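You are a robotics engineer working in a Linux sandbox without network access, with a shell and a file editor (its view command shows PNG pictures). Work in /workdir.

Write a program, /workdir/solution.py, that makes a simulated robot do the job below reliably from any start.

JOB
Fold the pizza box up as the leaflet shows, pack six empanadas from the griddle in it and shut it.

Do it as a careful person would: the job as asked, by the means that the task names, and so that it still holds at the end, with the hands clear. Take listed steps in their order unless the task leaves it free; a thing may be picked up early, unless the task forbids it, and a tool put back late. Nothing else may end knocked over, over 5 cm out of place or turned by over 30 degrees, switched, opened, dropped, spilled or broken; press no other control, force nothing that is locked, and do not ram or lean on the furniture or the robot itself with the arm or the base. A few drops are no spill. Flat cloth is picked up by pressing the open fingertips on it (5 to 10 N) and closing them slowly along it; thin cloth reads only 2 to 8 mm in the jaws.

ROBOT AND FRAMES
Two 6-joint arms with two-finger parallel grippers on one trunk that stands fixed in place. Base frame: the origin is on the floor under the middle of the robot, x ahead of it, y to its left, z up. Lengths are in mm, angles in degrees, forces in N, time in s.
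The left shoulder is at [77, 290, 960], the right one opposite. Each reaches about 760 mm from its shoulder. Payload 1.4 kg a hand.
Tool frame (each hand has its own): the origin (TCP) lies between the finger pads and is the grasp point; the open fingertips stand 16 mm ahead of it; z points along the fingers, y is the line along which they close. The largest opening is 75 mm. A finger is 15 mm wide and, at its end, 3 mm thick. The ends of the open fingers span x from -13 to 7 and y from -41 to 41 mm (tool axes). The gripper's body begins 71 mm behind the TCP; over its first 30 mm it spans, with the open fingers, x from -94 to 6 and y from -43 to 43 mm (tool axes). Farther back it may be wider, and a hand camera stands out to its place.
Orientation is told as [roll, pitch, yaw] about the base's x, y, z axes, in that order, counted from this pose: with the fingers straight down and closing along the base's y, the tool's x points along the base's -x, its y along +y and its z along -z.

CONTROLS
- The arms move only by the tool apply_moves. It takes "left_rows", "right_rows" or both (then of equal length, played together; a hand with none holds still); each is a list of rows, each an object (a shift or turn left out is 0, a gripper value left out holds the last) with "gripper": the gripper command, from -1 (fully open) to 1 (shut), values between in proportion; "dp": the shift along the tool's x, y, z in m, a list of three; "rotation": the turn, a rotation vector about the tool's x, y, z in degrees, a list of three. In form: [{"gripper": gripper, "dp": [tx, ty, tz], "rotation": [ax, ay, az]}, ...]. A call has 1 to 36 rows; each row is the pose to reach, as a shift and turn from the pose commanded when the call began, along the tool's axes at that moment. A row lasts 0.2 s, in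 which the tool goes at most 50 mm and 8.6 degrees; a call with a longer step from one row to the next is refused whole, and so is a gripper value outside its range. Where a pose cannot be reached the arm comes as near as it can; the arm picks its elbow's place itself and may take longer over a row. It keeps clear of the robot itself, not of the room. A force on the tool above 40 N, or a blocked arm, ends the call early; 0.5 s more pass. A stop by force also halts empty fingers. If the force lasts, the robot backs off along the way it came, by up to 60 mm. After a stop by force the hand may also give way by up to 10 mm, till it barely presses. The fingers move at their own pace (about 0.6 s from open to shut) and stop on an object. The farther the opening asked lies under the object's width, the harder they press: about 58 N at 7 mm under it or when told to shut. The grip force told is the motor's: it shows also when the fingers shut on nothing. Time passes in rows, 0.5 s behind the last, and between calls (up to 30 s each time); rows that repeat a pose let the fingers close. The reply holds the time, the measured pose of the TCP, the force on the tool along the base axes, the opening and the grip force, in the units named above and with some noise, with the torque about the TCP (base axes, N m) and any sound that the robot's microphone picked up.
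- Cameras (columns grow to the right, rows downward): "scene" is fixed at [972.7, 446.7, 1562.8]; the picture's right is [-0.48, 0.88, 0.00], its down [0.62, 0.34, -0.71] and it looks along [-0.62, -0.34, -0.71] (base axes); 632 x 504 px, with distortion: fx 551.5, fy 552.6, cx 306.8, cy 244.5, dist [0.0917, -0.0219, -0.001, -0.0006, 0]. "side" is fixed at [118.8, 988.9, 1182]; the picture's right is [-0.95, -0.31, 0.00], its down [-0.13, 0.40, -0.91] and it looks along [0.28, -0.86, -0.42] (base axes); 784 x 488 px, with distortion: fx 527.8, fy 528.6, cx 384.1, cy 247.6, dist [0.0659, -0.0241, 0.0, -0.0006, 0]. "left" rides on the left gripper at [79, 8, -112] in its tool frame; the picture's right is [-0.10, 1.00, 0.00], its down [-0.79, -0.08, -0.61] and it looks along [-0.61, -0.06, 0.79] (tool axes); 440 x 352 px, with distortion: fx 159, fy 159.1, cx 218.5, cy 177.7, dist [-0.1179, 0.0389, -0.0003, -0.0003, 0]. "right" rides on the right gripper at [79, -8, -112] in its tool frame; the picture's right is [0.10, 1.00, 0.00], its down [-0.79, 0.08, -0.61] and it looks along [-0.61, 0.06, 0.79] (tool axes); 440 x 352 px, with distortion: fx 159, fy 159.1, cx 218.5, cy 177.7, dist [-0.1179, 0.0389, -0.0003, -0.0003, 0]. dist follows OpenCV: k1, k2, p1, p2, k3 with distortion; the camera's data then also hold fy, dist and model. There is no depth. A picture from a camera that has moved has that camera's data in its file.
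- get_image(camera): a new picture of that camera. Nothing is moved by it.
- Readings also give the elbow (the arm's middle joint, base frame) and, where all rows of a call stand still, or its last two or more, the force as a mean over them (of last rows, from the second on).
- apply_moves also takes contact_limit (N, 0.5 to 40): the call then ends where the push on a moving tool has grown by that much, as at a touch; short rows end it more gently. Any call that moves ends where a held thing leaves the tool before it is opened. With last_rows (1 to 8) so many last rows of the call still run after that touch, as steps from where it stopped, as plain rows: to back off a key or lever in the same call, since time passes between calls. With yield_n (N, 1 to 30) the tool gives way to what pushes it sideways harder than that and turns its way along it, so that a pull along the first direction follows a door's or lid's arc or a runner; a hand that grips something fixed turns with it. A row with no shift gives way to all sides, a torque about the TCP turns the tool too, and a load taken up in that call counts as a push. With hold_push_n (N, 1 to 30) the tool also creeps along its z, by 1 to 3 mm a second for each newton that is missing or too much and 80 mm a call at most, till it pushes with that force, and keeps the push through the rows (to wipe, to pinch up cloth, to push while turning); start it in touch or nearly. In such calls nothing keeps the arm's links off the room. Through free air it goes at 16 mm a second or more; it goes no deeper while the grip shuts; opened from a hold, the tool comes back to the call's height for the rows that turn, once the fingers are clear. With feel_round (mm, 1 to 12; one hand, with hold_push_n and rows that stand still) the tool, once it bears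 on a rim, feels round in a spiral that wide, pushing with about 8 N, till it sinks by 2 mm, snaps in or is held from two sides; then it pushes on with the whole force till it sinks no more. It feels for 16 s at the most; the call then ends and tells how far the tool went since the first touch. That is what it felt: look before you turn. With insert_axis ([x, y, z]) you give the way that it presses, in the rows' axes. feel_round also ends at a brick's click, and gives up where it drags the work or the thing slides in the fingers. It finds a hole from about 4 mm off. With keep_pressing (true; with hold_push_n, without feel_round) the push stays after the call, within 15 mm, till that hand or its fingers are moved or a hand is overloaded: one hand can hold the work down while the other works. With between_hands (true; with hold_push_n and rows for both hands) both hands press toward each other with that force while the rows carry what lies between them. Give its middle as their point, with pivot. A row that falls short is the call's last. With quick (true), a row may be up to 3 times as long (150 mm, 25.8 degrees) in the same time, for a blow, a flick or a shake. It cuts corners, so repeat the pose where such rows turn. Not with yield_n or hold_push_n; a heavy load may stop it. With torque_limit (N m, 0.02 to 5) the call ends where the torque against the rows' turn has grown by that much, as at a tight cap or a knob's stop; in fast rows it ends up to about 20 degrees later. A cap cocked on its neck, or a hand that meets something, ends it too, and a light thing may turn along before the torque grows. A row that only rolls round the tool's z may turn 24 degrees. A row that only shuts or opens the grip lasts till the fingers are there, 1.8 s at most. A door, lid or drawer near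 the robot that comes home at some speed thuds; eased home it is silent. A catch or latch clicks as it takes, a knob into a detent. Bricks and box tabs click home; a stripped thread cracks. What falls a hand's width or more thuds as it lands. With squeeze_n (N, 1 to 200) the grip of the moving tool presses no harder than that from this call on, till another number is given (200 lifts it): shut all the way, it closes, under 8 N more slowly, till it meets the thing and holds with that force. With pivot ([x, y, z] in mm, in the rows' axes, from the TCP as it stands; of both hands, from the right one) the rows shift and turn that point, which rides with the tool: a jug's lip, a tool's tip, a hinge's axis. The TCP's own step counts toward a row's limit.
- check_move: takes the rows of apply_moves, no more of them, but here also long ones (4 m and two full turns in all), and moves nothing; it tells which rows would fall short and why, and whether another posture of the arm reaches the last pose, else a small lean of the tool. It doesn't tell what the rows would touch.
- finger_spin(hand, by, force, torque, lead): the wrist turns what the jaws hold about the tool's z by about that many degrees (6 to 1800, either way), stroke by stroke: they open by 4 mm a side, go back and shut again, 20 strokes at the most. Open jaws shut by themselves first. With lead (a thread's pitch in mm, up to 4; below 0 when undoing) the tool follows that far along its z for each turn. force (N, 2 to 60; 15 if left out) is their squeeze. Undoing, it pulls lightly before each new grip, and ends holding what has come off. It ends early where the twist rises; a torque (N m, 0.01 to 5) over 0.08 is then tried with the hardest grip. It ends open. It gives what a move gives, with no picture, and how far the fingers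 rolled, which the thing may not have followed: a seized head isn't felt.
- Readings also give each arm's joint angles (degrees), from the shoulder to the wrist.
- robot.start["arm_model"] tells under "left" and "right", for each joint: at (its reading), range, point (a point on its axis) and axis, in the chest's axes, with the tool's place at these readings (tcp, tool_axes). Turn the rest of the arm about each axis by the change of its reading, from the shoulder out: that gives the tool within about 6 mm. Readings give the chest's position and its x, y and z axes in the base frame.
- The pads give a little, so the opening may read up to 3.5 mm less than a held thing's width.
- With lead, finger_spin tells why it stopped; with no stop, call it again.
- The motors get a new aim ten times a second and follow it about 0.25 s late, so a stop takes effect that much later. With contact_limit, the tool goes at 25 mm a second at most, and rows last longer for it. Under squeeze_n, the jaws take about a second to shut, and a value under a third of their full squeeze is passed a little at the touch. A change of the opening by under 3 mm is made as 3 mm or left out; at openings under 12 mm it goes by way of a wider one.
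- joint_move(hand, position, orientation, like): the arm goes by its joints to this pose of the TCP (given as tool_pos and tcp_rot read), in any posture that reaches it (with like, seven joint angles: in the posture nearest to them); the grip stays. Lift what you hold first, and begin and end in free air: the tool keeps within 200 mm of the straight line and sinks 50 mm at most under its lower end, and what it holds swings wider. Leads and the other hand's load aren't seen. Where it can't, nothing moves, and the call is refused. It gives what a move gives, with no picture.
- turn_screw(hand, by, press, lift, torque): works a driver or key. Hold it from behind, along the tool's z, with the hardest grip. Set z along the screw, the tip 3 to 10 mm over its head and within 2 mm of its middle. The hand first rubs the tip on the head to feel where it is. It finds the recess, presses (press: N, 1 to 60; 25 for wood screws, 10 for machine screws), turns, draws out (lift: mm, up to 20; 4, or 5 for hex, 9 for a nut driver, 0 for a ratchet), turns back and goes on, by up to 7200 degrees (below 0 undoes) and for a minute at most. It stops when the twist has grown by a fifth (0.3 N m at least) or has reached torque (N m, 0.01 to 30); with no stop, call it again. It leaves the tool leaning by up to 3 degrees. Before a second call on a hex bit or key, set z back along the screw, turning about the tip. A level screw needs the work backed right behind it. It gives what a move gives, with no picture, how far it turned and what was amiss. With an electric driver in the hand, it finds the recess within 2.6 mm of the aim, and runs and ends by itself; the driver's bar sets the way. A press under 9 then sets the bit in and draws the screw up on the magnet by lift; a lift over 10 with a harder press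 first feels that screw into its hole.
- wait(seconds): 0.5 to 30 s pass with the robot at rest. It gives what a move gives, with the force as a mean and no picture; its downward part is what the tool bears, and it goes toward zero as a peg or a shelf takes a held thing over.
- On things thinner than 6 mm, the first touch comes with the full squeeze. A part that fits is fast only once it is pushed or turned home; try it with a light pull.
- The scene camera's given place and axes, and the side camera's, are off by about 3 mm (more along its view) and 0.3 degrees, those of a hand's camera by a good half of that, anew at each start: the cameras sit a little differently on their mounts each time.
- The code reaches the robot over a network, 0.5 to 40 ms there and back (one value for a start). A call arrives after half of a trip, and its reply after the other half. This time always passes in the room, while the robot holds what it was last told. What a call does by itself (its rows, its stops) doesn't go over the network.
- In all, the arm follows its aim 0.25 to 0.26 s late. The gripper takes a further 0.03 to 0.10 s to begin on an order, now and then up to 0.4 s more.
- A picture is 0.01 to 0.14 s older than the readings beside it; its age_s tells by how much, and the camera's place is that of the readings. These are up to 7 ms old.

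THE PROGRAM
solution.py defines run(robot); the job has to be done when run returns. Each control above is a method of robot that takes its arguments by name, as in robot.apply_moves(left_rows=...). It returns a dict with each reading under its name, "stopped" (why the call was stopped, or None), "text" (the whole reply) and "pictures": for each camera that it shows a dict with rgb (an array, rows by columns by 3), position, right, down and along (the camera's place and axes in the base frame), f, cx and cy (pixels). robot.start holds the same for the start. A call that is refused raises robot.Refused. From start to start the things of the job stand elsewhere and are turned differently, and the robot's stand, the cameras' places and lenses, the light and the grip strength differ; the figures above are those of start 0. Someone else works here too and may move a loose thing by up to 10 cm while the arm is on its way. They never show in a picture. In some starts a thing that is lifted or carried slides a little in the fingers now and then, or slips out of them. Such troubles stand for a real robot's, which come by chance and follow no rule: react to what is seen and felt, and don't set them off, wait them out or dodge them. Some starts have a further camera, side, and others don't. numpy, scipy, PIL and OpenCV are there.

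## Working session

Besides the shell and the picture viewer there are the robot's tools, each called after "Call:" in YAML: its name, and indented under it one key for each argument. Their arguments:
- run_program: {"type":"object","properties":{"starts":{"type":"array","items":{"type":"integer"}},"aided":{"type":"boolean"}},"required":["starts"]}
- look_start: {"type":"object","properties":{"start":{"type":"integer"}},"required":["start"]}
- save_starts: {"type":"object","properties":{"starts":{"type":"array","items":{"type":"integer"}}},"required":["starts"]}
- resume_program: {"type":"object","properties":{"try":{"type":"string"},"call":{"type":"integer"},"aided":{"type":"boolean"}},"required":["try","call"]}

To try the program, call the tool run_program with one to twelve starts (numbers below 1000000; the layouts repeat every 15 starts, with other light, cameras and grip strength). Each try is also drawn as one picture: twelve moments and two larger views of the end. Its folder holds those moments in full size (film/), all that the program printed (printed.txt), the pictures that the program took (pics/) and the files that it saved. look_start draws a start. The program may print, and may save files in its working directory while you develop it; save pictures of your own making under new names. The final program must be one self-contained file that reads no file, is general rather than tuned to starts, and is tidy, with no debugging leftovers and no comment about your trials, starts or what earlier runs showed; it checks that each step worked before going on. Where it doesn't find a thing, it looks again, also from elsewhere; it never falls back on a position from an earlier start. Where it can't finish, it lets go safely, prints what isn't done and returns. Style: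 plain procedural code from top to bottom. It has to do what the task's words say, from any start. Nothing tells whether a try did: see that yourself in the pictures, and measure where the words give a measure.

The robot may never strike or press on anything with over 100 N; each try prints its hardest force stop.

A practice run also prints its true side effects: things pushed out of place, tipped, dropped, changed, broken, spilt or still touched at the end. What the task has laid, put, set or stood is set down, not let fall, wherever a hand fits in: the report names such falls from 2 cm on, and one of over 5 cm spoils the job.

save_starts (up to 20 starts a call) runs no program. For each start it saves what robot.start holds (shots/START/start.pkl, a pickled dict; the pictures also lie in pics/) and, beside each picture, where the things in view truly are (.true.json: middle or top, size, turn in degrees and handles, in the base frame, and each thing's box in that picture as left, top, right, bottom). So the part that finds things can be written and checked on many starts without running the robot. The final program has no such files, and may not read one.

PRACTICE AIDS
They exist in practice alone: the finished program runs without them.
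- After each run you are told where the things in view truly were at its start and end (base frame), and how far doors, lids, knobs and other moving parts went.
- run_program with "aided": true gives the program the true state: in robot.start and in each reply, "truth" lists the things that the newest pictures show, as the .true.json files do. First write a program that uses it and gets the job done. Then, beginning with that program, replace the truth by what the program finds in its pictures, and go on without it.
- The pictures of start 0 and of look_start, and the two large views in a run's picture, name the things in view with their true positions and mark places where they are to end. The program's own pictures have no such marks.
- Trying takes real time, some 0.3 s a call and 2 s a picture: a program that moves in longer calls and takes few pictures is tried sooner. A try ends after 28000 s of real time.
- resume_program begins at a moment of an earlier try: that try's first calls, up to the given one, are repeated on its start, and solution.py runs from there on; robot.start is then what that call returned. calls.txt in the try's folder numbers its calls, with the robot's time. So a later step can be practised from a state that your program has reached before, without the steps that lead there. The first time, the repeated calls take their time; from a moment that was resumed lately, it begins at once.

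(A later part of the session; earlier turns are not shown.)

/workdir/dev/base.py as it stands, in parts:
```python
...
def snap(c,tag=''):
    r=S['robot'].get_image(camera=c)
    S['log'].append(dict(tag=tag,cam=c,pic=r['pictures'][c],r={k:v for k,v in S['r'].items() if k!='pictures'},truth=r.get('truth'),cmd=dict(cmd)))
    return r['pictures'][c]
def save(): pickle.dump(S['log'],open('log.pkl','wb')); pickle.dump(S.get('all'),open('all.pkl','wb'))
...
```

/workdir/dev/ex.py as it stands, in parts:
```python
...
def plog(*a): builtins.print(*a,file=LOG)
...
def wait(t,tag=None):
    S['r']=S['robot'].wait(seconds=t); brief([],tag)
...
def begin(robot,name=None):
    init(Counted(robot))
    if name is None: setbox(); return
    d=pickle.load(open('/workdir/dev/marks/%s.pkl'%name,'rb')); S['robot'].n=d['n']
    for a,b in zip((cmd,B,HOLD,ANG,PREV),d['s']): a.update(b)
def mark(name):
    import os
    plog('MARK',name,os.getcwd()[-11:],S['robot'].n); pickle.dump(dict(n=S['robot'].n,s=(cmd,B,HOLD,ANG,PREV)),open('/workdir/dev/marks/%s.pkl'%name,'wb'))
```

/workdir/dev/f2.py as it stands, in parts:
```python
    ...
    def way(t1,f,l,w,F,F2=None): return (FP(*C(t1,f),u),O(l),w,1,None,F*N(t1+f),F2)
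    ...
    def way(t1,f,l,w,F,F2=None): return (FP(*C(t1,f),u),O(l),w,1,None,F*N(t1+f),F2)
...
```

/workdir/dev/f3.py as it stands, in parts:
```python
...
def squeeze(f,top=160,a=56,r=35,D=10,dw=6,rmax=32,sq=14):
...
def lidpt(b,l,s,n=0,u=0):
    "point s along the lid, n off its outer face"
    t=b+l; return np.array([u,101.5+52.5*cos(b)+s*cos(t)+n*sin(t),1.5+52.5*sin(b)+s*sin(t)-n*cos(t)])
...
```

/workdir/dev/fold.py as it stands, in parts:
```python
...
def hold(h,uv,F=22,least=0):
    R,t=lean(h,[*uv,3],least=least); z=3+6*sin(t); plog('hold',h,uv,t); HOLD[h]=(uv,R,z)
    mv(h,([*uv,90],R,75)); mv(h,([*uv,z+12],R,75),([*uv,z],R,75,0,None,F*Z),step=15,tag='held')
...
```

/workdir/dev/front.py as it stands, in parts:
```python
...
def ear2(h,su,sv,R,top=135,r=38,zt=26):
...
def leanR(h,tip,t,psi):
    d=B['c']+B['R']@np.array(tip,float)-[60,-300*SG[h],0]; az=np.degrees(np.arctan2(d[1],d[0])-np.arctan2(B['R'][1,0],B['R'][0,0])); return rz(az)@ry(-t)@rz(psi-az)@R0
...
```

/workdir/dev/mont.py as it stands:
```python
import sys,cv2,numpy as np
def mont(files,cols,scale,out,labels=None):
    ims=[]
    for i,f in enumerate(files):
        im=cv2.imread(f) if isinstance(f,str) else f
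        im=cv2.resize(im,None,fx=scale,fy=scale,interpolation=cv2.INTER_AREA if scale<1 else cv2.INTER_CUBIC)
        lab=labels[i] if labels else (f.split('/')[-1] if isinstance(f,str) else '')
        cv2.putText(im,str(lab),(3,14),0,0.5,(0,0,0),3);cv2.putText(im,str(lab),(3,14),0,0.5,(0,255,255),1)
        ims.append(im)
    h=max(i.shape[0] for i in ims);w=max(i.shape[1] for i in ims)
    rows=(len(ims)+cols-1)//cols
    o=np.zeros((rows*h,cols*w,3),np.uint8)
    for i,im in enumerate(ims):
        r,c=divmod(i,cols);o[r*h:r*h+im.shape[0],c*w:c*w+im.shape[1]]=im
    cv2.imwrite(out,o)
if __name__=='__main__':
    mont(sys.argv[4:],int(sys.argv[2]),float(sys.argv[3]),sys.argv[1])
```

```bash
cd /workdir; ./lg 90 200
```

```text
/workdir/runs/071_start6/
held: r [ -2 -27   4] F[ -3  -3 -17] w0/42.5 box=386,66,741/1/0 RS=89
grip: l [  1 344  26] F[ 0  1 -2] w2/24.7 lid flap=90
top: l [  2 248 185] F[-5  4 -1] w2/24.5 lid flap=76 LID=42
: 
dwell: 
back: l [  1 323  97] F[ 1  5 -3] w2/24.3 lid flap=84 LID=22
rest: RBE=74
MARK lifted /071_start6 360
behind: l [  3 337  51] F[-1 -4  0] w0/28.1 box=386,65,741/1/0 LID=16
(20, 20, 40): l [  3 289 122] F[ 0 -1  1] w0/27.8 LID=36
: 
(35, 25, 30): l [  1 231 177] F[1 1 1] w0/28.6 LID=54
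: 
(55, 30, 20): l [  1 140 215] F[-3  0  0] w0/27.7 
: 
stop: r [   1 -108   21] F[-2  2 -1] w0/42.6 box=386,65,742/1/0 LID=23
MARK raised /071_start6 373
(72, 33): l [  0  76 196] F[10 -4  5] w0/28.0 
: 
(85, 40): l [  1  18 175] F[ 6 -4  3] w0/28.1 
: 
(88, 55): l [  1 -19 144] F[-11   8  -4] w0/28.1 
: 
(88, 68): l [  3 -37 113] F[-11   7  -4] w0/27.6 
: 
(88, 78): l [  1 -44  83] F[-11   8  -3] w0/27.8 
: 
(90, 86): l [  2 -47  54] F[-6  4 -2] w0/28.3 
: 
(90, 90): l [  1 -44  41] F[-3  2 -1] w0/28.0 
: 
dwell: 
rest: 
later: 
```

```bash
cd /workdir; ls runs/071_start6/pics | grep side.png | tail -16 | tr '\n' ' '; python3 dev/mont.py dev/out/a.png 4 0.5 $(ls runs/071_start6/pics/*side.png | tail -13)
```

```text
417_side.png 422_side.png 428_side.png 431_side.png 434_side.png 439_side.png 442_side.png 445_side.png 448_side.png 451_side.png 454_side.png 457_side.png 463_side.png 
```

View /workdir/dev/out/a.png

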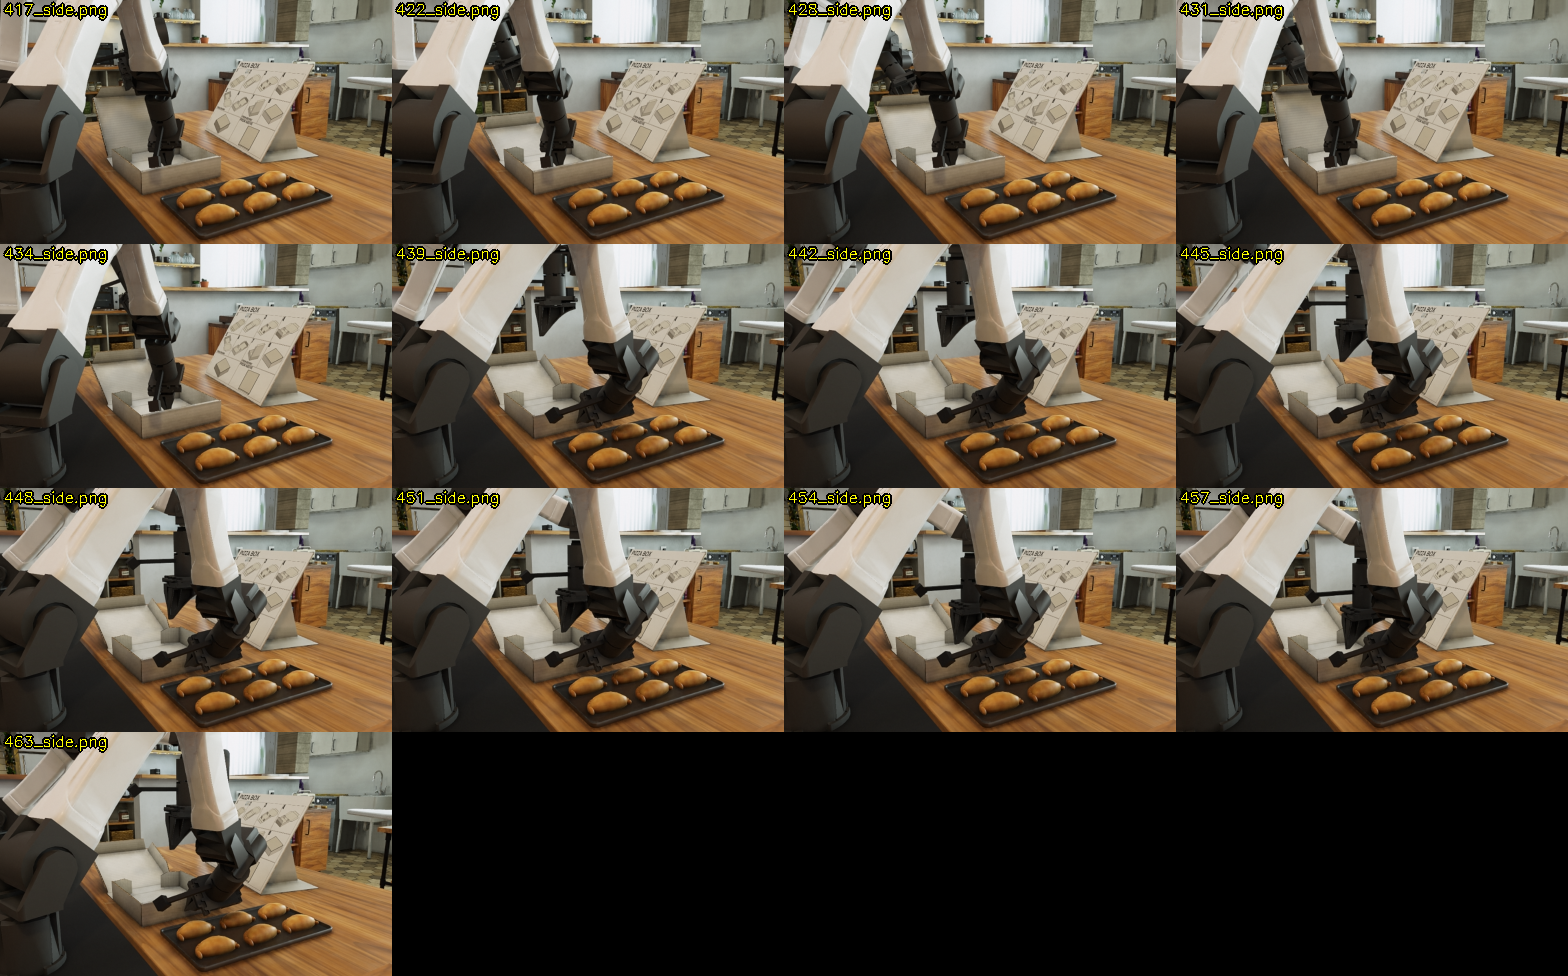

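```bash
cd /workdir; cat >> dev/f3.py <<'E'
def show(t=''):
    snap('side'); snap('scene'); wait(.5,t)
def holdfront(u=-20,p=-25):
    h='right'; R=ori(0,0,p); P=np.array([u,-98,33.])
    mv(h,(P+[0,0,70],R,34),squeeze_n=200); mv(h,(P,R,34),*[(P,R,10,0,1)]*4,(P,R,10,0,1,4*Z),tag='front held',step=20); HOLD[h]=(P,R)
def dropfront():
    h='right'; P,R=HOLD.pop(h); mv(h,*[(P,R,34)]*3,(P+[0,0,45],R,34),(P+[0,-150,90],R,34),step=20)
def liftlid(top=62,u=0,p=-25):
    h='left'; P=lambda t: lidpt(t*.85,t*.15,192,-22,u); O=lambda t: ori(0,min(t*.95,55),p)
    mv(h,(P(0)+[0,0,80],O(0),40),squeeze_n=25); mv(h,(P(0),O(0),40),*[(P(0),O(0),3,0,1)]*5,tag='grip')
    ts=np.linspace(0,top,9); way=[(P(t),O(t),3,0,1,1.2*np.array([0,-sin(t),cos(t)])+2*min(1,t/15)*np.array([0,cos(t),sin(t)])) for t in ts]
    mv(h,*way[1:],tag='top',step=25); show(); wait(4,'dwell')
    mv(h,*[w[:5] for w in way[7:3:-1]],tag='back'); a=way[4]
    mv(h,*[(a[0],a[1],50)]*3,(a[0]-a[1][:,2]*50,a[1],50),(a[0]+[0,0,80],O(0),50),step=20); show('rest')
def raiselid(b=27,l=3,u=0,s=140):
    h='left'; O=lambda t: rz(0)@ori(0,-max(0,min(68,108-t)),-max(0,min(28,(108-t)*.45)))
    P=lidpt(b,l,s,8,u); R=O(b+l); d=R[:,2]
    mv(h,(P-d*110+[0,0,130],O(80),0),squeeze_n=200); mv(h,(P-d*110,R,0),(P,R,0),tag='behind')
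    for a in((45,10),(65,14),(82,18),(90,25),(90,38)):
        t=sum(a); mv(h,(lidpt(*a,s,3,u),O(t),0,0,None,1.6*np.array([0,-sin(t),cos(t)])),step=20,tag=str(a)); show()
def shutlid(u=0,p=0,s=140):
    h='left'; R=ori(0,0,p)
    for a in((88,50),(86,62),(85,72),(85,82),(90,86),(90,90)):
        t=sum(a); F=np.interp(t,[150,180],[2,8])*np.array([0,-sin(t),cos(t)])
        mv(h,(lidpt(*a,s,2,u),R,0,0,None,F),step=15,tag=str(a)); show()
    wait(8,'dwell')
    mv(h,(lidpt(90,90,s,2,u),R,0),(lidpt(90,90,s,100,u),R,0),step=10); show('rest'); wait(5,'later')
E
cat > solution.py <<'E'
import sys; sys.path.insert(0,'/workdir/dev')
from f3 import *
def run(robot):
    begin(robot,'packed'); h='left'
    try:
        holdfront()
        liftlid(); mark('lifted'); raiselid(); mark('raised'); dropfront(); shutlid()
    except Far: pass
    save()
E
./dry
```

```text
MARGIN left [-52. 364. 255.] [-36.9  21.3  76.4  91.7  61.3 -34.5]
dry end: MARGIN left [-52. 364. 255.] [-36.9  21.3  76.4  91.7  61.3 -34.5]
```

```bash
cd /workdir; sed -i 's/-max(0,min(28,(108-t)\*.45)))/-max(12,min(38,(108-t)*.6)))/; s/(P-d\*110+\[0,0,130\],O(80),0)/(P-d*110+[60,0,120],O(60),0)/' dev/f3.py; ./dry
```

```text
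dry end: later: 
```

Call:
resume_program:
  try: "069_start6"
  call: 420
  aided: true

```text
start 6: the program ran to its end; ended at 754 s after 37 calls; force stops 0; side effects: wj empanada2 broken; wj empanada5 broken; wj empanada5 was dropped, not set down; empanada was let fall 7 cm into its place; picture: runs/072_start6/film.png
truly, at the start (base frame, mm): pizza box middle [408.0, 156.0, 741.0], turned 8.0 degrees; empanada middle [358.0, -203.0, 757.0], turned -6.0 degrees; pizza box inside top [408.0, 158.0, 743.0], turned 8.0 degrees; empanada middle [460.0, -205.0, 757.0], turned 5.0 degrees; empanada middle [359.0, -125.0, 757.0], turned 3.0 degrees; empanada middle [563.0, -207.0, 757.0], turned -3.0 degrees; empanada middle [462.0, -127.0, 757.0], turned -4.0 degrees; empanada middle [565.0, -129.0, 757.0], turned 4.0 degrees; pizza box left side middle [283.0, 138.0, 741.0], turned to 0.0 degrees (shut 90.0, open 0.0); pizza box left front ear middle [301.0, 12.0, 741.0], turned to -0.0 degrees (shut 90.0, open 0.0); pizza box front wall middle [427.0, 30.0, 741.0], turned to -0.0 degrees (shut 90.0, open 0.0); pizza box wall top middle [431.0, 2.0, 741.0], turned to -0.0 degrees (shut 90.0, open 0.0); pizza box inner wall middle [435.0, -27.0, 741.0], turned to 0.0 degrees (shut 90.0, open 0.0); pizza box left back ear middle [265.0, 263.0, 741.0], turned to 0.0 degrees (shut 90.0, open 0.0); pizza box back wall middle [390.0, 282.0, 741.0], turned to -0.0 degrees (shut 90.0, open 0.0); griddle middle [461.0, -168.0, 745.0], turned -91.0 degrees
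truly, at the end (base frame, mm): pizza box middle [386.0, 73.0, 741.0], turned 1.0 degrees; empanada middle [425.0, 129.0, 756.0], turned 1.0 degrees; pizza box inside top [386.0, 75.0, 743.0], turned 1.0 degrees; empanada middle [339.0, 128.0, 756.0], turned 1.0 degrees; empanada middle [428.0, 78.0, 756.0], turned 0.0 degrees; empanada middle [341.0, 77.0, 756.0], turned 1.0 degrees; empanada middle [430.0, 27.0, 756.0], turned 1.0 degrees; empanada middle [572.0, -51.0, 757.0], turned 13.0 degrees; pizza box front wall middle [388.0, -29.0, 767.0], turned to 89.4 degrees (shut 90.0, open 0.0); pizza box left front ear middle [315.0, -27.0, 767.0], turned to 89.6 degrees (shut 90.0, open 0.0); pizza box inner wall middle [388.0, -22.0, 768.0], turned to 90.7 degrees (shut 90.0, open 0.0); pizza box wall top middle [388.0, -26.0, 793.0], turned to 88.5 degrees (shut 90.0, open 0.0); pizza box left side middle [284.0, 71.0, 767.0], turned to 89.7 degrees (shut 90.0, open 0.0); griddle middle [461.0, -168.0, 745.0], turned -91.0 degrees; pizza box right side middle [488.0, 75.0, 767.0], turned to 89.2 degrees (shut 90.0, open 0.0); pizza box left back ear middle [310.0, 176.0, 767.0], turned to 77.9 degrees (shut 90.0, open 0.0)
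truly, parts that move: pizza box left side turns from 90 (shut) to 0 (open) degrees: 0 at the start, 0 to 89.7 on the way, 89.7 at the end; pizza box left front ear turns from 90 (shut) to 0 (open) degrees: -0 at the start, -0 to 90 on the way, 89.6 at the end; pizza box front wall turns from 90 (shut) to 0 (open) degrees: -0 at the start, -0 to 90.5 on the way, 89.4 at the end; pizza box wall top turns from 90 (shut) to 0 (open) degrees: -0 at the start, -0 to 90.8 on the way, 88.5 at the end; pizza box inner wall turns from 90 (shut) to 0 (open) degrees: 0 at the start, 0 to 91.1 on the way, 90.7 at the end; pizza box left back ear turns from 90 (shut) to 0 (open) degrees: 0 at the start, 0 to 77.9 on the way, 77.9 at the end; pizza box back wall turns from 90 (shut) to 0 (open) degrees: -0 at the start, -0 to -0 on the way, -0 at the end; pizza box right side turns from 90 (shut) to 0 (open) degrees: 89.2 at the start, 89.2 to 89.3 on the way, 89.2 at the end
```

```bash
cd /workdir; ./lg 90 200; python3 dev/mont.py dev/out/a.png 5 0.45 $(ls runs/072_start6/pics/*scene.png | tail -14)
```

```text
/workdir/runs/072_start6/
front held: r [ -22 -103   35][-22 -94  35] F[-1 -2 -6] w9/58.6 box=386,67,741/0/0 IW=90 FW=90 LFE=90
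grip: l [  4 344  30] F[ 1  4 -6] w2/24.9 box=386,67,741/1/0 lid flap=91
top: l [  1 201 221] F[0 1 2] w2/25.7 box=385,74,747/1/3 lid flap=74 WT=91 LID=56
: 
dwell: 
back: l [  1 299 146] F[-2  5 -3] w2/24.7 box=386,74,743/1/1 lid flap=84 WT=90 IW=91 LID=34
rest: 
MARK lifted /072_start6 434
behind: l [  0 273  89] F[ 1  2 -3] w0/41.5 box=386,73,743/1/1 lid flap=85 LID=16
(45, 10): l [  0 216 159] F[ 0  3 -1] w0/41.6 
: 
(65, 14): l [  0 148 192] F[ 3  0 -1] w0/42.1 
: 
(82, 18): l [  0  78 194] F[4 1 1] w0/41.3 
: 
(90, 25): l [  1  37 181] F[ 4 -2  2] w0/42.0 
: 
(90, 38): l [ -1  18 172] F[ 4 -4 -1] w0/41.6 GAP39 box=386,73,742/1/1 the right forearm leant on something, up to 5 N
: GAP39 
MARK raised /072_start6 456
None: r [ -30 -121   25][-30 -87  25] F[0 0 0] w34/0.1 box=386,73,741/1/0 FW=89 WT=88 right hand out of reach, : row 1 (row 1: the arm would meet the other arm; short by 18.0 mm and 3.0 degrees)
```

View /workdir/dev/out/a.png

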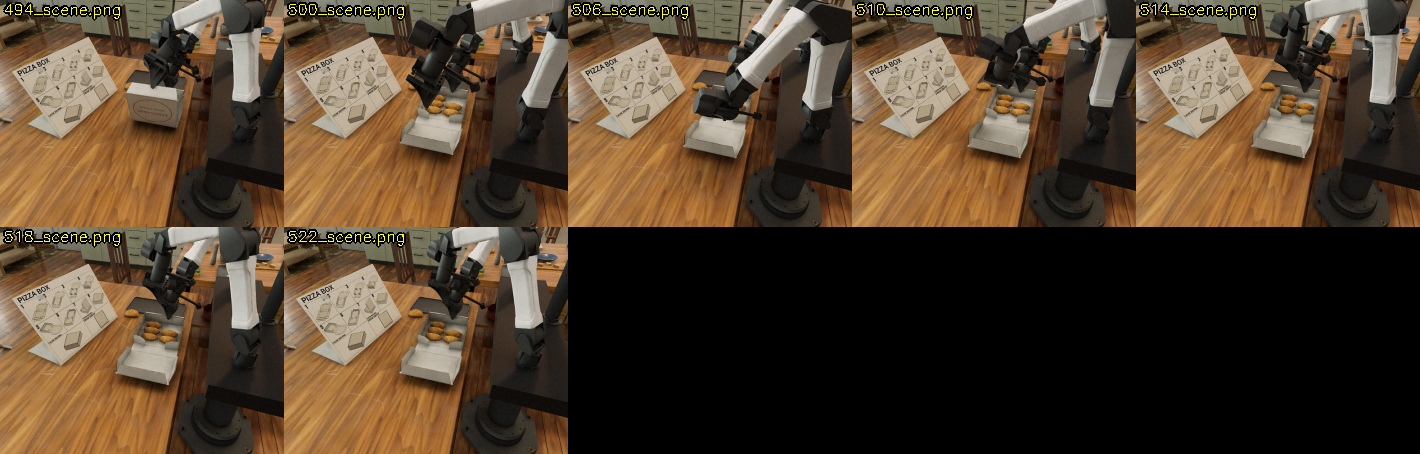

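```bash
cd /workdir
cat >> dev/f3.py <<'E'
def pack1(e,uv,p=-30,sq=4,w=39):
    h='right'; yaw=np.degrees(np.arctan2(B['R'][1,0],B['R'][0,0])); c=(np.array(e['centre'])-B['c'])@B['R']; a=(e['yaw']-yaw+90)%180-90
    R=ori(a,0,p); o=rz(a)@[4,0,0]; P=np.array([c[0],c[1],7.])+o
    mv(h,(P+[0,0,70],R,62),squeeze_n=sq); mv(h,(P,R,62),step=15); mv(h,*[(P,R,w)]*6,tag='shut'); snap(h)
    mv(h,(P+[0,0,66],R,w),step=20,tag='up'); snap(h)
    R=ori(0,0,p); P=np.array([uv[0]+4,uv[1],7.])
    mv(h,(P+[0,0,66],R,w)); mv(h,(P,R,w),step=12,tag='set'); mv(h,*[(P,R,w+12)]*3,(P+[0,0,80],R,w+12),step=15); snap(h)
def holdfront(u=-60,p=-40):
    h='right'; R=ori(0,0,p); P=np.array([u,-98,33.])
    mv(h,(P+[0,0,70],R,34),squeeze_n=200); mv(h,(P,R,34),*[(P,R,10,0,1)]*4,(P,R,10,0,1,4*Z),tag='front held',step=20); HOLD[h]=(P,R)
E
cat > solution.py <<'E'
import sys; sys.path.insert(0,'/workdir/dev')
from f3 import *
def run(robot):
    begin(robot,'wings2'); h='left'
    try:
        holdfront()
        ear2(h,1,1,leanR(h,[70,100,26],10,0),top=158); ear2(h,-1,1,ori(60),top=158); dropfront(); mv(h,([0,300,200],ori(0),40)); mark('ears')
        E=sorted([dict(centre=[x,y,757],yaw=a) for x,y,a in((358,-203,-6),(460,-205,5),(359,-125,3),(563,-207,-3),(462,-127,-4),(565,-129,4))],key=lambda e:e['centre'][0])
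        for e,uv in zip(E,[(u,v) for v in(56,4,-48) for u in(44,-44)]): pack1(e,uv)
        holdfront(); mark('packed')
        liftlid(); mark('lifted')
    except Far: pass
    save()
E
./dry
```

```text
gap 301 shelf 4 [array([383., 365., 957.]), array([316., -27., 786.])]
gap 184 shelf 4 [array([510., 206., 858.]), array([316., -27., 786.])]
gap 174 shelf 4 [array([510., 206., 793.]), array([316., -27., 786.])]
gap 131 shelf 4 [array([511., 158., 791.]), array([316., -27., 786.])]
gap 120 shelf 4 [array([511., 143., 771.]), array([316., -27., 786.])]
gap 131 shelf 4 [array([510., 211., 856.]), array([316., -27., 786.])]
gap 93 shelf 4 [array([315., 198., 848.]), array([316., -27., 786.])]
gap 83 shelf 4 [array([315., 198., 783.]), array([316., -27., 786.])]
gap 41 shelf 4 [array([321., 156., 783.]), array([316., -27., 786.])]
gap 24 shelf 4 [array([310., 136., 782.]), array([316., -27., 786.])]
gap 41 shelf 4 [array([308., 201., 848.]), array([316., -27., 786.])]
gap 90 shelf 4 [array([308., 201., 848.]), array([ 319., -181.,  874.])]
gap 301 shelf 4 [array([383., 365., 957.]), array([316., -27., 786.])]
gap 317 shelf 4 [array([377., 409., 854.]), array([316., -27., 786.])]
gap 322 shelf 4 [array([377., 409., 774.]), array([316., -27., 786.])]
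gap 137 shelf 4 [array([383., 261., 977.]), array([316., -27., 786.])]
gap 147 shelf 4 [array([379., 362., 893.]), array([316., -27., 786.])]
gap 233 shelf 4 [array([378., 366., 973.]), array([316., -27., 786.])]
dry end: rest: 
```

```bash
cd /workdir; sed -i 's/def holdfront(u=-60,p=-40)/def holdfront(u=-35,p=-36)/' dev/f3.py; ./dry
```

```text
dry end: rest: 
```

Call:
resume_program:
  try: "069_start6"
  call: 348
  aided: true

```text
start 6: the program ran to its end; ended at 770 s after 95 calls; force stops 0; side effects: wj empanada2 broken; wj box front is still touched; wj box inner is still touched; picture: runs/073_start6/film.png
truly, at the start (base frame, mm): pizza box middle [408.0, 156.0, 741.0], turned 8.0 degrees; empanada middle [358.0, -203.0, 757.0], turned -6.0 degrees; pizza box inside top [408.0, 158.0, 743.0], turned 8.0 degrees; empanada middle [460.0, -205.0, 757.0], turned 5.0 degrees; empanada middle [359.0, -125.0, 757.0], turned 3.0 degrees; empanada middle [563.0, -207.0, 757.0], turned -3.0 degrees; empanada middle [462.0, -127.0, 757.0], turned -4.0 degrees; empanada middle [565.0, -129.0, 757.0], turned 4.0 degrees; pizza box left side middle [283.0, 138.0, 741.0], turned to 0.0 degrees (shut 90.0, open 0.0); pizza box left front ear middle [301.0, 12.0, 741.0], turned to -0.0 degrees (shut 90.0, open 0.0); pizza box front wall middle [427.0, 30.0, 741.0], turned to -0.0 degrees (shut 90.0, open 0.0); pizza box wall top middle [431.0, 2.0, 741.0], turned to -0.0 degrees (shut 90.0, open 0.0); pizza box inner wall middle [435.0, -27.0, 741.0], turned to 0.0 degrees (shut 90.0, open 0.0); pizza box left back ear middle [265.0, 263.0, 741.0], turned to 0.0 degrees (shut 90.0, open 0.0); pizza box back wall middle [390.0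, 282.0, 741.0], turned to -0.0 degrees (shut 90.0, open 0.0); griddle middle [461.0, -168.0, 745.0], turned -91.0 degrees
truly, at the end (base frame, mm): pizza box middle [387.0, 71.0, 741.0], turned 0.0 degrees; empanada middle [340.0, 127.0, 756.0], turned 0.0 degrees; pizza box inside top [387.0, 72.0, 743.0], turned 0.0 degrees; empanada middle [430.0, 75.0, 756.0], turned 0.0 degrees; empanada middle [341.0, 78.0, 756.0], turned -1.0 degrees; empanada middle [430.0, 21.0, 756.0], turned -1.0 degrees; empanada middle [344.0, 25.0, 756.0], turned 0.0 degrees; empanada middle [358.0, -202.0, 757.0], turned -6.0 degrees; pizza box left front ear middle [314.0, -28.0, 767.0], turned to 89.6 degrees (shut 90.0, open 0.0); pizza box wall top middle [387.0, -28.0, 793.0], turned to 88.4 degrees (shut 90.0, open 0.0); pizza box inner wall middle [387.0, -25.0, 768.0], turned to 92.1 degrees (shut 90.0, open 0.0); pizza box front wall middle [387.0, -31.0, 767.0], turned to 89.5 degrees (shut 90.0, open 0.0); pizza box left side middle [285.0, 71.0, 767.0], turned to 89.6 degrees (shut 90.0, open 0.0); pizza box lid flap middle [387.0, 411.0, 806.0], turned to 84.7 degrees (shut 90.0, open 0.0); pizza box right side middle [489.0, 71.0, 767.0], turned to 89.2 degrees (shut 90.0, open 0.0); griddle middle [461.0, -168.0, 745.0], turned -91.0 degrees
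truly, parts that move: pizza box left side turns from 90 (shut) to 0 (open) degrees: 0 at the start, 0 to 89.7 on the way, 89.6 at the end; pizza box left front ear turns from 90 (shut) to 0 (open) degrees: -0 at the start, -0 to 89.6 on the way, 89.6 at the end; pizza box front wall turns from 90 (shut) to 0 (open) degrees: -0 at the start, -0 to 90.3 on the way, 89.5 at the end; pizza box wall top turns from 90 (shut) to 0 (open) degrees: -0 at the start, -0 to 90.2 on the way, 88.4 at the end; pizza box inner wall turns from 90 (shut) to 0 (open) degrees: 0 at the start, 0 to 92.1 on the way, 92.1 at the end; pizza box left back ear turns from 90 (shut) to 0 (open) degrees: 0 at the start, 0 to 165.5 on the way, 86.7 at the end; pizza box back wall turns from 90 (shut) to 0 (open) degrees: -0 at the start, -0.4 to -0 on the way, 0 at the end; pizza box lid flap turns from 90 (shut) to 0 (open) degrees: 84.5 at the start, 83.6 to 90.9 on the way, 84.7 at the end
```

```bash
cd /workdir; ./lg 90 200
```

```text
/workdir/runs/073_start6/
front held: r [ -35 -102   34][-35 -93  34] F[-1 -1 -5] w9/58.1 box=386,68,742/1/0 LFE=90 IW=90 FW=90 RS=89
===== right back ear 89.2
in: l [ 74 132  33] F[-6  2 -2] w0/40.9 
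half: l [67 91 30] F[-3  0 -1] w0/40.8 box=386,68,742/0/0 RBE=121
top: l [82 73 33] F[-1 -1 -1] w0/41.1 RBE=171
rest: RBE=98 RFE=90
===== left back ear 89.7
in: l [-68 131  30] F[ 0  1 -2] w0/41.1 
half: l [-68  85  28] F[ 2 -2  0] w0/40.7 LBE=122
top: l [-85  69  26] F[-4  1  1] w0/40.8 GAP32 LBE=165
rest: box=386,67,742/0/0 LBE=95
MARK ears /073_start6 368
   (left the tool, row 4)
shut: r [ -25 -290    9][ -21 -251    9] F[ 0  0 -2] w39/0.4 FW=89 WT=89
up: r [ -30 -291   69][ -26 -253   68] F[2 2 4] w39/0.0 
set: r [48 37 11][48 76 12] F[ 8 12 -1] w39/0.1 
shut: r [ -21 -211    9][ -23 -170    9] F[-1 -1 -1] w40/4.3 box=386,68,742/0/0
up: r [ -26 -215   68][ -28 -174   68] F[1 2 4] w40/3.2 
set: r [-39  37  10][-39  77  10] F[ -6 -12  -1] w40/4.0 LBE=93 RBE=96
shut: r [  78 -294    9][  75 -253    9] F[ 5  2 -2] w41/2.0 box=386,68,741/0/0
up: r [  74 -294   66][  71 -253   66] F[3 1 4] w41/2.0 
set: r [ 48 -16  10][48 25 10] F[-2 -2 -1] w41/2.8 LBE=84
shut: r [  79 -215   10][  82 -175   10] F[ 0  0 -1] w40/5.9 
up: r [  74 -217   67][  77 -177   67] F[3 2 3] w40/5.0 
set: r [-40 -15  10][-40  24  11] F[ 1  3 -2] w40/5.3 
shut: r [ 181 -296   10][ 183 -255   10] F[-3  0 -1] w40/3.4 
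up: r [ 174 -297   65][ 177 -257   65] F[4 1 3] w40/3.8 
set: r [ 48 -68   9][ 48 -28   9] F[-1  0 -1] w40/4.0 
shut: r [ 183 -218   10][ 181 -177   10] F[ 7  2 -1] w41/2.5 box=386,67,741/0/0
up: r [ 179 -219   64][ 177 -178   64] F[4 1 3] w41/2.7 
set: r [-39 -67   8][-39 -26   9] F[-3 -3 -1] w41/2.8 
front held: r [ -36 -101   34][-36 -93  34] F[ 0 -1 -5] w9/58.5 box=386,70,742/0/0 IW=92 FW=90
MARK packed /073_start6 431
grip: l [ -3 345  26] F[ 7  3 -3] w2/24.6 box=386,70,741/0/0 lid flap=91
top: l [ -1 208 226] F[  4 -10   4] w2/24.5 box=387,71,744/0/1 lid flap=84 LID=13
: box=387,71,744/0/2
dwell: box=387,71,744/0/1 LID=12
back: l [ -3 302 145] F[ 0  3 -2] w2/25.5 box=387,71,742/0/0 lid flap=89 WT=88 LID=3
rest: box=387,71,741/0/0 lid flap=85 LBE=87
MARK lifted /073_start6 443
```

```bash
cd /workdir; python3 dev/mont.py dev/out/a.png 3 1.1 $(ls runs/073_start6/pics/*right.png | head -6); python3 - <<'E'
import pickle
A=pickle.load(open('/workdir/runs/073_start6/all.pkl','rb'))
for c,r in A[14:24]: print(r['clock'],r['right_tool_pos'],r['right_gripper_width'],r['right_grasp_force'],r['stopped'])
E
```

```text
653.2 [354.3, -202.2, 828.1] 61.6 0.1 None
654.8 [358.4, -199.0, 761.4] 61.6 0.1 None
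658.7 [359.8, -199.9, 761.5] 38.7 0.4 None
660.1 [353.5, -202.8, 820.4] 38.7 0.0 None
663.3 [428.1, 124.8, 834.6] 38.7 0.2 None
665.1 [425.4, 128.2, 768.0] 38.7 0.1 None
667.6 [424.6, 125.4, 837.4] 50.6 0.1 None
670.0 [355.2, -118.4, 830.4] 61.6 0.0 None
671.6 [358.7, -119.7, 762.1] 61.6 0.2 None
674.7 [359.3, -119.4, 762.2] 40.5 4.3 None
```

View /workdir/dev/out/a.png

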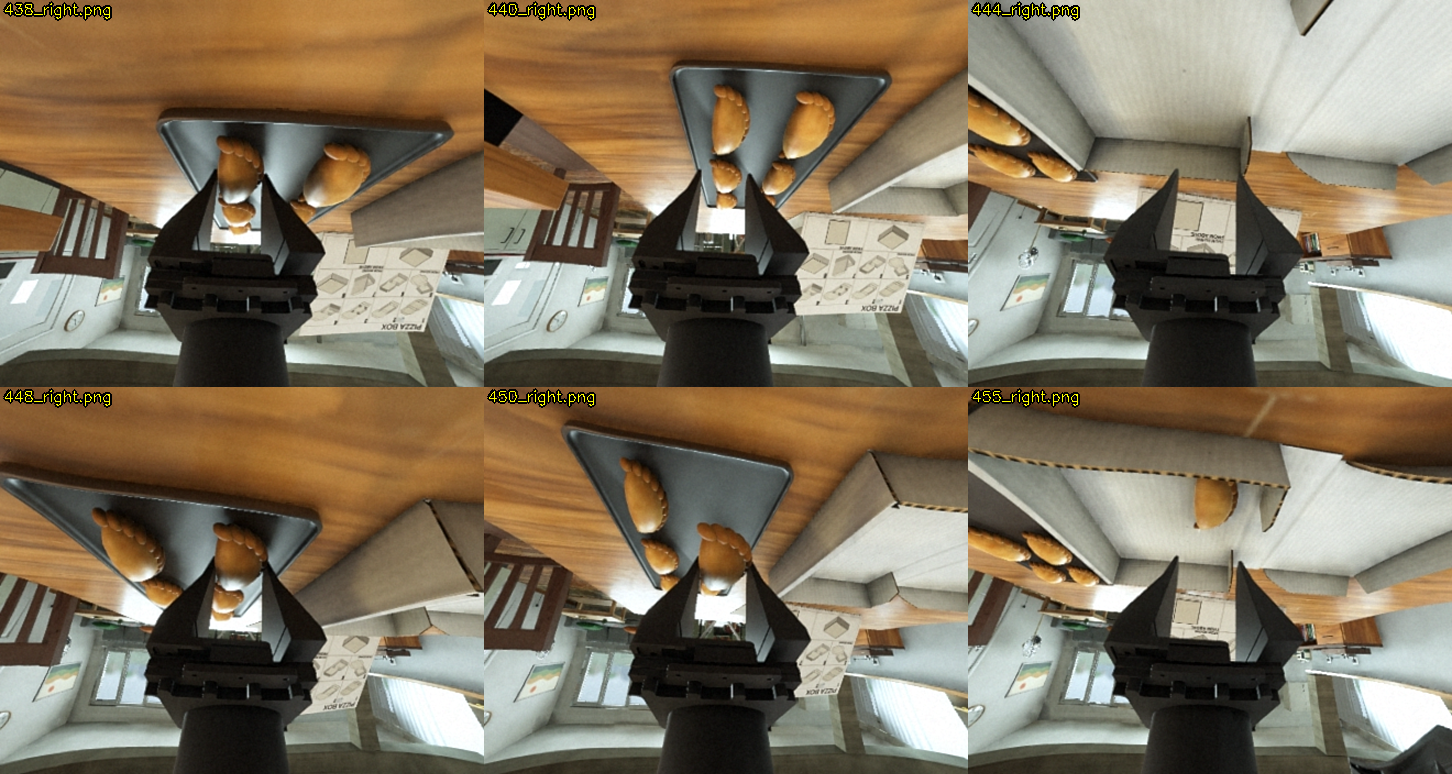

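```bash
cd /workdir; cat >> dev/f3.py <<'E'
def raiselid(b=12,l=0,u=30):
    h='left'; O=lambda lam: ori(0,-lam,-12-lam*.4)
    def E(b,l,lam,s=30):
        R=O(lam); return lidpt(b,l,193,2,u)+s*R[:,2]+4*R[:,1]
    mv(h,(E(b,l,55)+[0,75,90],O(55),0),squeeze_n=200); mv(h,(E(b,l,55)+[0,60,0],O(55),0),(E(b,l,55)+[0,10,0],O(55),0),tag='behind')
    for a in((25,5,55,35),(45,10,48,45),(65,14,35,55),(82,18,20,60),(90,25,8,60)):
        t=a[0]+a[1]; P=E(*a) if t<70 else lidpt(a[0],a[1],140,4,u)
        mv(h,(P,O(a[2]),0,0,None,1.5*np.array([0,-sin(t),cos(t)])),step=20,tag=str(a)); show()
def dropfront():
    h='right'; P,R=HOLD.pop(h); mv(h,*[(P,R,34)]*3,(P+[-15,0,30],R,34),(P+[-15,-150,60],R,34),step=20)
def shutlid(u=30,p=-12,s=140):
    h='left'; R=ori(0,0,p)
    for a in((90,38),(88,50),(86,62),(85,72),(85,82),(90,86),(90,90)):
        t=sum(a); F=np.interp(t,[150,180],[2,8])*np.array([0,-sin(t),cos(t)])
        mv(h,(lidpt(*a,s,2,u),R,0,0,None,F),step=15,tag=str(a)); show()
    wait(8,'dwell')
    mv(h,(lidpt(90,90,s,2,u),R,0),(lidpt(90,90,s,100,u),R,0),step=10); show('rest'); wait(5,'later')
E
cat > solution.py <<'E'
import sys; sys.path.insert(0,'/workdir/dev')
from f3 import *
def run(robot):
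    begin(robot,'lifted'); h='left'
    try:
        raiselid(); mark('raised'); dropfront(); shutlid()
    except Far: pass
    save()
E
./dry
```

```text
dry end: later: 
```

Call:
resume_program:
  try: "073_start6"
  call: 443
  aided: true

```text
start 6: the program ran to its end; ended at 824 s after 57 calls; force stops 0; side effects: wj empanada2 broken; wj tin was pushed out of place; wj box lid is still touched; picture: runs/074_start6/film.png
truly, at the start (base frame, mm): pizza box middle [408.0, 156.0, 741.0], turned 8.0 degrees; empanada middle [358.0, -203.0, 757.0], turned -6.0 degrees; pizza box inside top [408.0, 158.0, 743.0], turned 8.0 degrees; empanada middle [460.0, -205.0, 757.0], turned 5.0 degrees; empanada middle [359.0, -125.0, 757.0], turned 3.0 degrees; empanada middle [563.0, -207.0, 757.0], turned -3.0 degrees; empanada middle [462.0, -127.0, 757.0], turned -4.0 degrees; empanada middle [565.0, -129.0, 757.0], turned 4.0 degrees; pizza box left side middle [283.0, 138.0, 741.0], turned to 0.0 degrees (shut 90.0, open 0.0); pizza box left front ear middle [301.0, 12.0, 741.0], turned to -0.0 degrees (shut 90.0, open 0.0); pizza box front wall middle [427.0, 30.0, 741.0], turned to -0.0 degrees (shut 90.0, open 0.0); pizza box wall top middle [431.0, 2.0, 741.0], turned to -0.0 degrees (shut 90.0, open 0.0); pizza box inner wall middle [435.0, -27.0, 741.0], turned to 0.0 degrees (shut 90.0, open 0.0); pizza box left back ear middle [265.0, 263.0, 741.0], turned to 0.0 degrees (shut 90.0, open 0.0); pizza box back wall middle [390.0, 282.0, 741.0], turned to -0.0 degrees (shut 90.0, open 0.0); griddle middle [461.0, -168.0, 745.0], turned -91.0 degrees
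truly, at the end (base frame, mm): pizza box middle [382.0, -34.0, 741.0], turned 0.0 degrees; empanada middle [334.0, 24.0, 756.0], turned 0.0 degrees; pizza box inside top [382.0, -33.0, 743.0], turned 0.0 degrees; empanada middle [424.0, -29.0, 756.0], turned -1.0 degrees; empanada middle [336.0, -30.0, 756.0], turned 0.0 degrees; empanada middle [440.0, -93.0, 756.0], turned 0.0 degrees; empanada middle [362.0, -257.0, 757.0], turned -5.0 degrees; empanada middle [554.0, -193.0, 757.0], turned -4.0 degrees; pizza box lid middle [381.0, 33.0, 880.0], turned to 30.2 degrees (shut 90.0, open 0.0); pizza box right lid wing middle [480.0, 14.0, 875.0], turned to 84.9 degrees (shut 90.0, open 0.0); pizza box lid flap middle [382.0, -26.0, 962.0], turned to 84.5 degrees (shut 90.0, open 0.0); pizza box wall top middle [382.0, -133.0, 793.0], turned to 88.3 degrees (shut 90.0, open 0.0); pizza box left front ear middle [309.0, -133.0, 768.0], turned to 89.6 degrees (shut 90.0, open 0.0); pizza box front wall middle [382.0, -136.0, 767.0], turned to 89.4 degrees (shut 90.0, open 0.0); pizza box inner wall middle [382.0, -129.0, 768.0], turned to 90.9 degrees (shut 90.0, open 0.0); pizza box left lid wing middle [274.0, 16.0, 877.0], turned to 57.8 degrees (shut 90.0, open 0.0)
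truly, parts that move: pizza box left side turns from 90 (shut) to 0 (open) degrees: 0 at the start, 0 to 89.7 on the way, 89.6 at the end; pizza box left front ear turns from 90 (shut) to 0 (open) degrees: -0 at the start, -0 to 90 on the way, 89.6 at the end; pizza box front wall turns from 90 (shut) to 0 (open) degrees: -0 at the start, -0 to 90.5 on the way, 89.4 at the end; pizza box wall top turns from 90 (shut) to 0 (open) degrees: -0 at the start, -0 to 90.2 on the way, 88.3 at the end; pizza box inner wall turns from 90 (shut) to 0 (open) degrees: 0 at the start, 0 to 91.4 on the way, 90.9 at the end; pizza box left back ear turns from 90 (shut) to 0 (open) degrees: 0 at the start, 0 to 165.5 on the way, 102.7 at the end; pizza box back wall turns from 90 (shut) to 0 (open) degrees: -0 at the start, -0.4 to 91 on the way, 91 at the end; pizza box lid flap turns from 90 (shut) to 0 (open) degrees: 84.5 at the start, 84.3 to 91.3 on the way, 84.5 at the end
```

```bash
cd /workdir; ./lg 90 200 | grep -v '^: $'; python3 dev/mont.py dev/out/a.png 5 0.48 $(ls runs/074_start6/pics/*scene.png | tail -14)
```

```text
/workdir/runs/074_start6/
behind: l [ 44 337  31] F[ 5  3 -1] w0/44.7 box=386,56,744/1/1 WT=89 IW=91 LID=-2
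(25, 5, 55, 35): l [ 49 298 103] F[ 2 -2 -1] w0/44.1 box=386,56,743/1/1 LID=2
(45, 10, 48, 45): l [ 54 224 170] F[ 1 -1  1] w0/45.2 box=386,55,744/1/1 LID=10
(65, 14, 35, 55): l [ 32 153 187] F[ 2 -1  2] w0/44.2 box=386,55,743/1/1 LID=12
: box=386,55,744/1/1
(82, 18, 20, 60): l [ 31  86 193] F[ 6 -1  3] w0/44.5 box=386,55,743/1/1 LID=11
: LID=10
(90, 25, 8, 60): l [ 31  47 185] F[12 -8  5] w0/44.4 LID=17
MARK raised /074_start6 465
(90, 38): l [ 31  16 166] F[ 8 -8  3] w0/44.7 box=386,47,741/0/0 LID=30 WT=88 BW=90
(88, 50): l [ 31   0 150] F[ 3 -4  0] w0/45.0 LID=40
(86, 62): l [ 33 -10 136] F[ 3 -4 -2] w0/44.4 box=387,27,741/-2/0 LW=71 BW=91
: LW=70
(85, 72): l [ 33 -10 130] F[ 4 -8 -9] w0/44.4 LID=41 LW=68 RBE=97
: LW=67 RBE=98
(85, 82): l [ 37 -16  99] F[ -1  -4 -10] w0/44.5 box=387,-7,741/-2/0 RBE=99 FW=89
: box=386,-9,741/-2/0
(90, 86): l [37 -7 84] F[  7 -11 -13] w0/44.2 box=386,-10,741/-2/0 LID=42 RBE=100
: RBE=101
(90, 90): l [37  1 74] F[  2  -8 -15] w0/44.7 RBE=103 LBE=102
: LBE=103
dwell: box=386,-11,741/-2/0 LID=43
rest: box=382,-34,741/0/0 LID=30 lid flap=84 RBE=98
later: LW=58
```

View /workdir/dev/out/a.png

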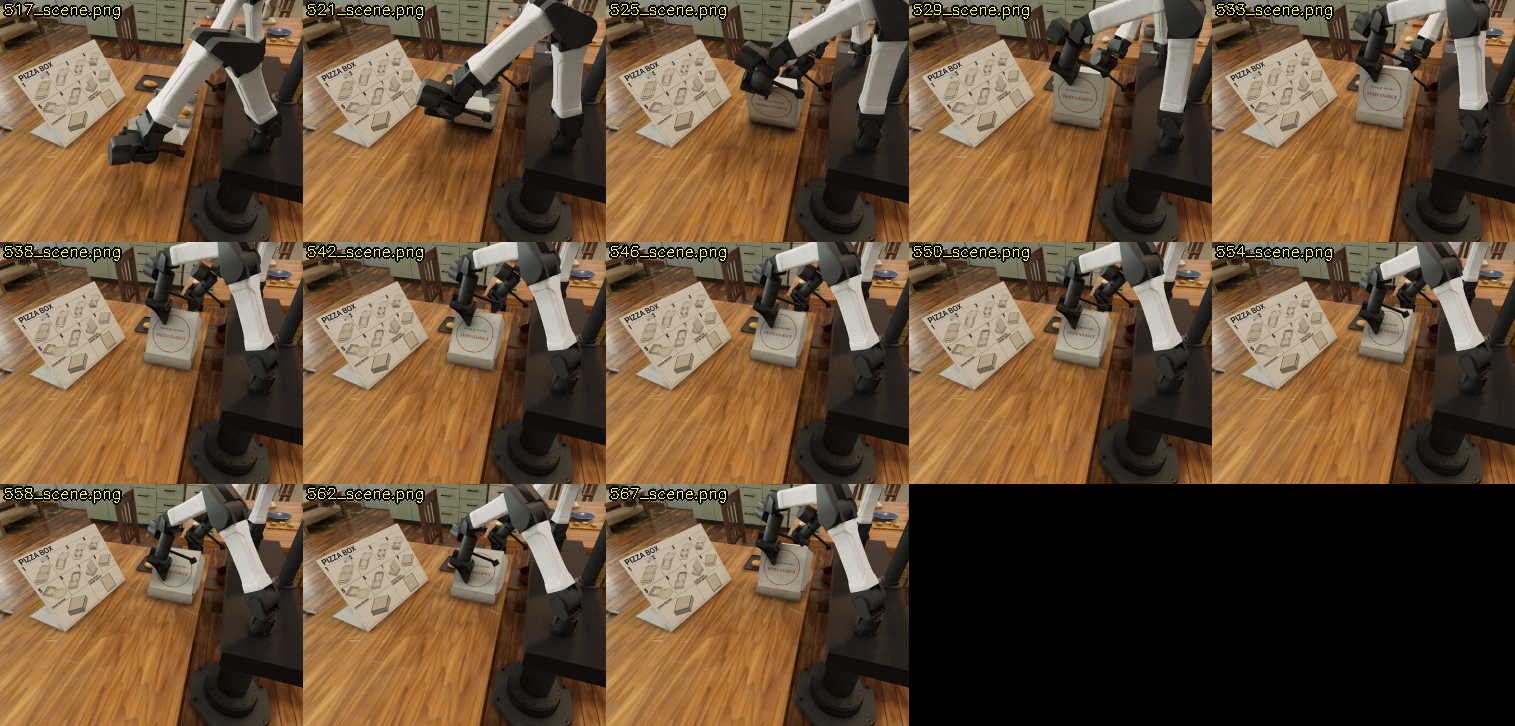

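```bash
cd /workdir
cat >> dev/f3.py <<'E'
def pack1(e,uv,p=-30,sq=3,w=39):
    h='right'; yaw=np.degrees(np.arctan2(B['R'][1,0],B['R'][0,0])); c=(np.array(e['centre'])-B['c'])@B['R']; a=(e['yaw']-yaw+90)%180-90
    R=ori(a,0,p); o=rz(a)@[4,0,0]; P=np.array([c[0],c[1],7.])+o
    mv(h,(P+[0,0,70],R,62),squeeze_n=sq); mv(h,(P,R,62),step=15); F=[]
    for w in(48,44.8,41.6,38.4):
        mv(h,*[(P,R,w)]*4); F+=[S['r'][h+'_gripper_width'],S['r'][h+'_grasp_force']]
        if F[-1]>2: break
    mv(h,(P+[0,0,66],R,w),step=20); plog(F,S['r'][h+'_gripper_width'],S['r'][h+'_grasp_force'],S['r'][h+'_wrist_force'])
    R=ori(0,0,p); P=np.array([uv[0]+4,uv[1],7.])
    mv(h,(P+[0,0,66],R,w)); mv(h,(P,R,w),step=12); mv(h,*[(P,R,w+12)]*3,(P+[0,0,80],R,w+12),step=15)
E
cat > solution.py <<'E'
import sys; sys.path.insert(0,'/workdir/dev')
from f3 import *
def run(robot):
    begin(robot,'ears'); h='left'
    try:
        mv(h,([-97,250,110],ori(-90),60)); squeeze(FL['LW'],top=150); mv(h,([0,300,110],ori(-45),60)); squeeze(FL['LF'],top=162); mv(h,([0,300,200],ori(0),40));  mark('squeezed')
        E=sorted([dict(centre=[x,y,757],yaw=a) for x,y,a in((358,-203,-6),(460,-205,5),(359,-125,3),(563,-207,-3),(462,-127,-4),(565,-129,4))],key=lambda e:e['centre'][0])
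        for e,uv in zip(E,[(u,v) for v in(52,2,-48) for u in(43,-43)]): pack1(e,uv)
        holdfront(); mark('packed')
    except Far: pass
    save()
E
./dry
```

```text
Traceback (most recent call last):
  File "/workdir/./dry", line 40, in <module>
    import solution; solution.run(Mock()); print('dry end:',open('log.txt').read().split('\n')[-2][:100])
                     ~~~~~~~~~~~~^^^^^^^^
  File "/workdir/solution.py", line 8, in run
    for e,uv in zip(E,[(u,v) for v in(52,2,-48) for u in(43,-43)]): pack1(e,uv)
                                                                    ~~~~~^^^^^^
  File "/workdir/dev/f3.py", line 149, in pack1
    mv(h,(P+[0,0,66],R,w),step=20); plog(F,S['r'][h+'_gripper_width'],S['r'][h+'_grasp_force'],S['r'][h+'_wrist_force'])
                                                                                               ~~~~~~^^^^^^^^^^^^^^^^^^
KeyError: 'right_wrist_force'
```

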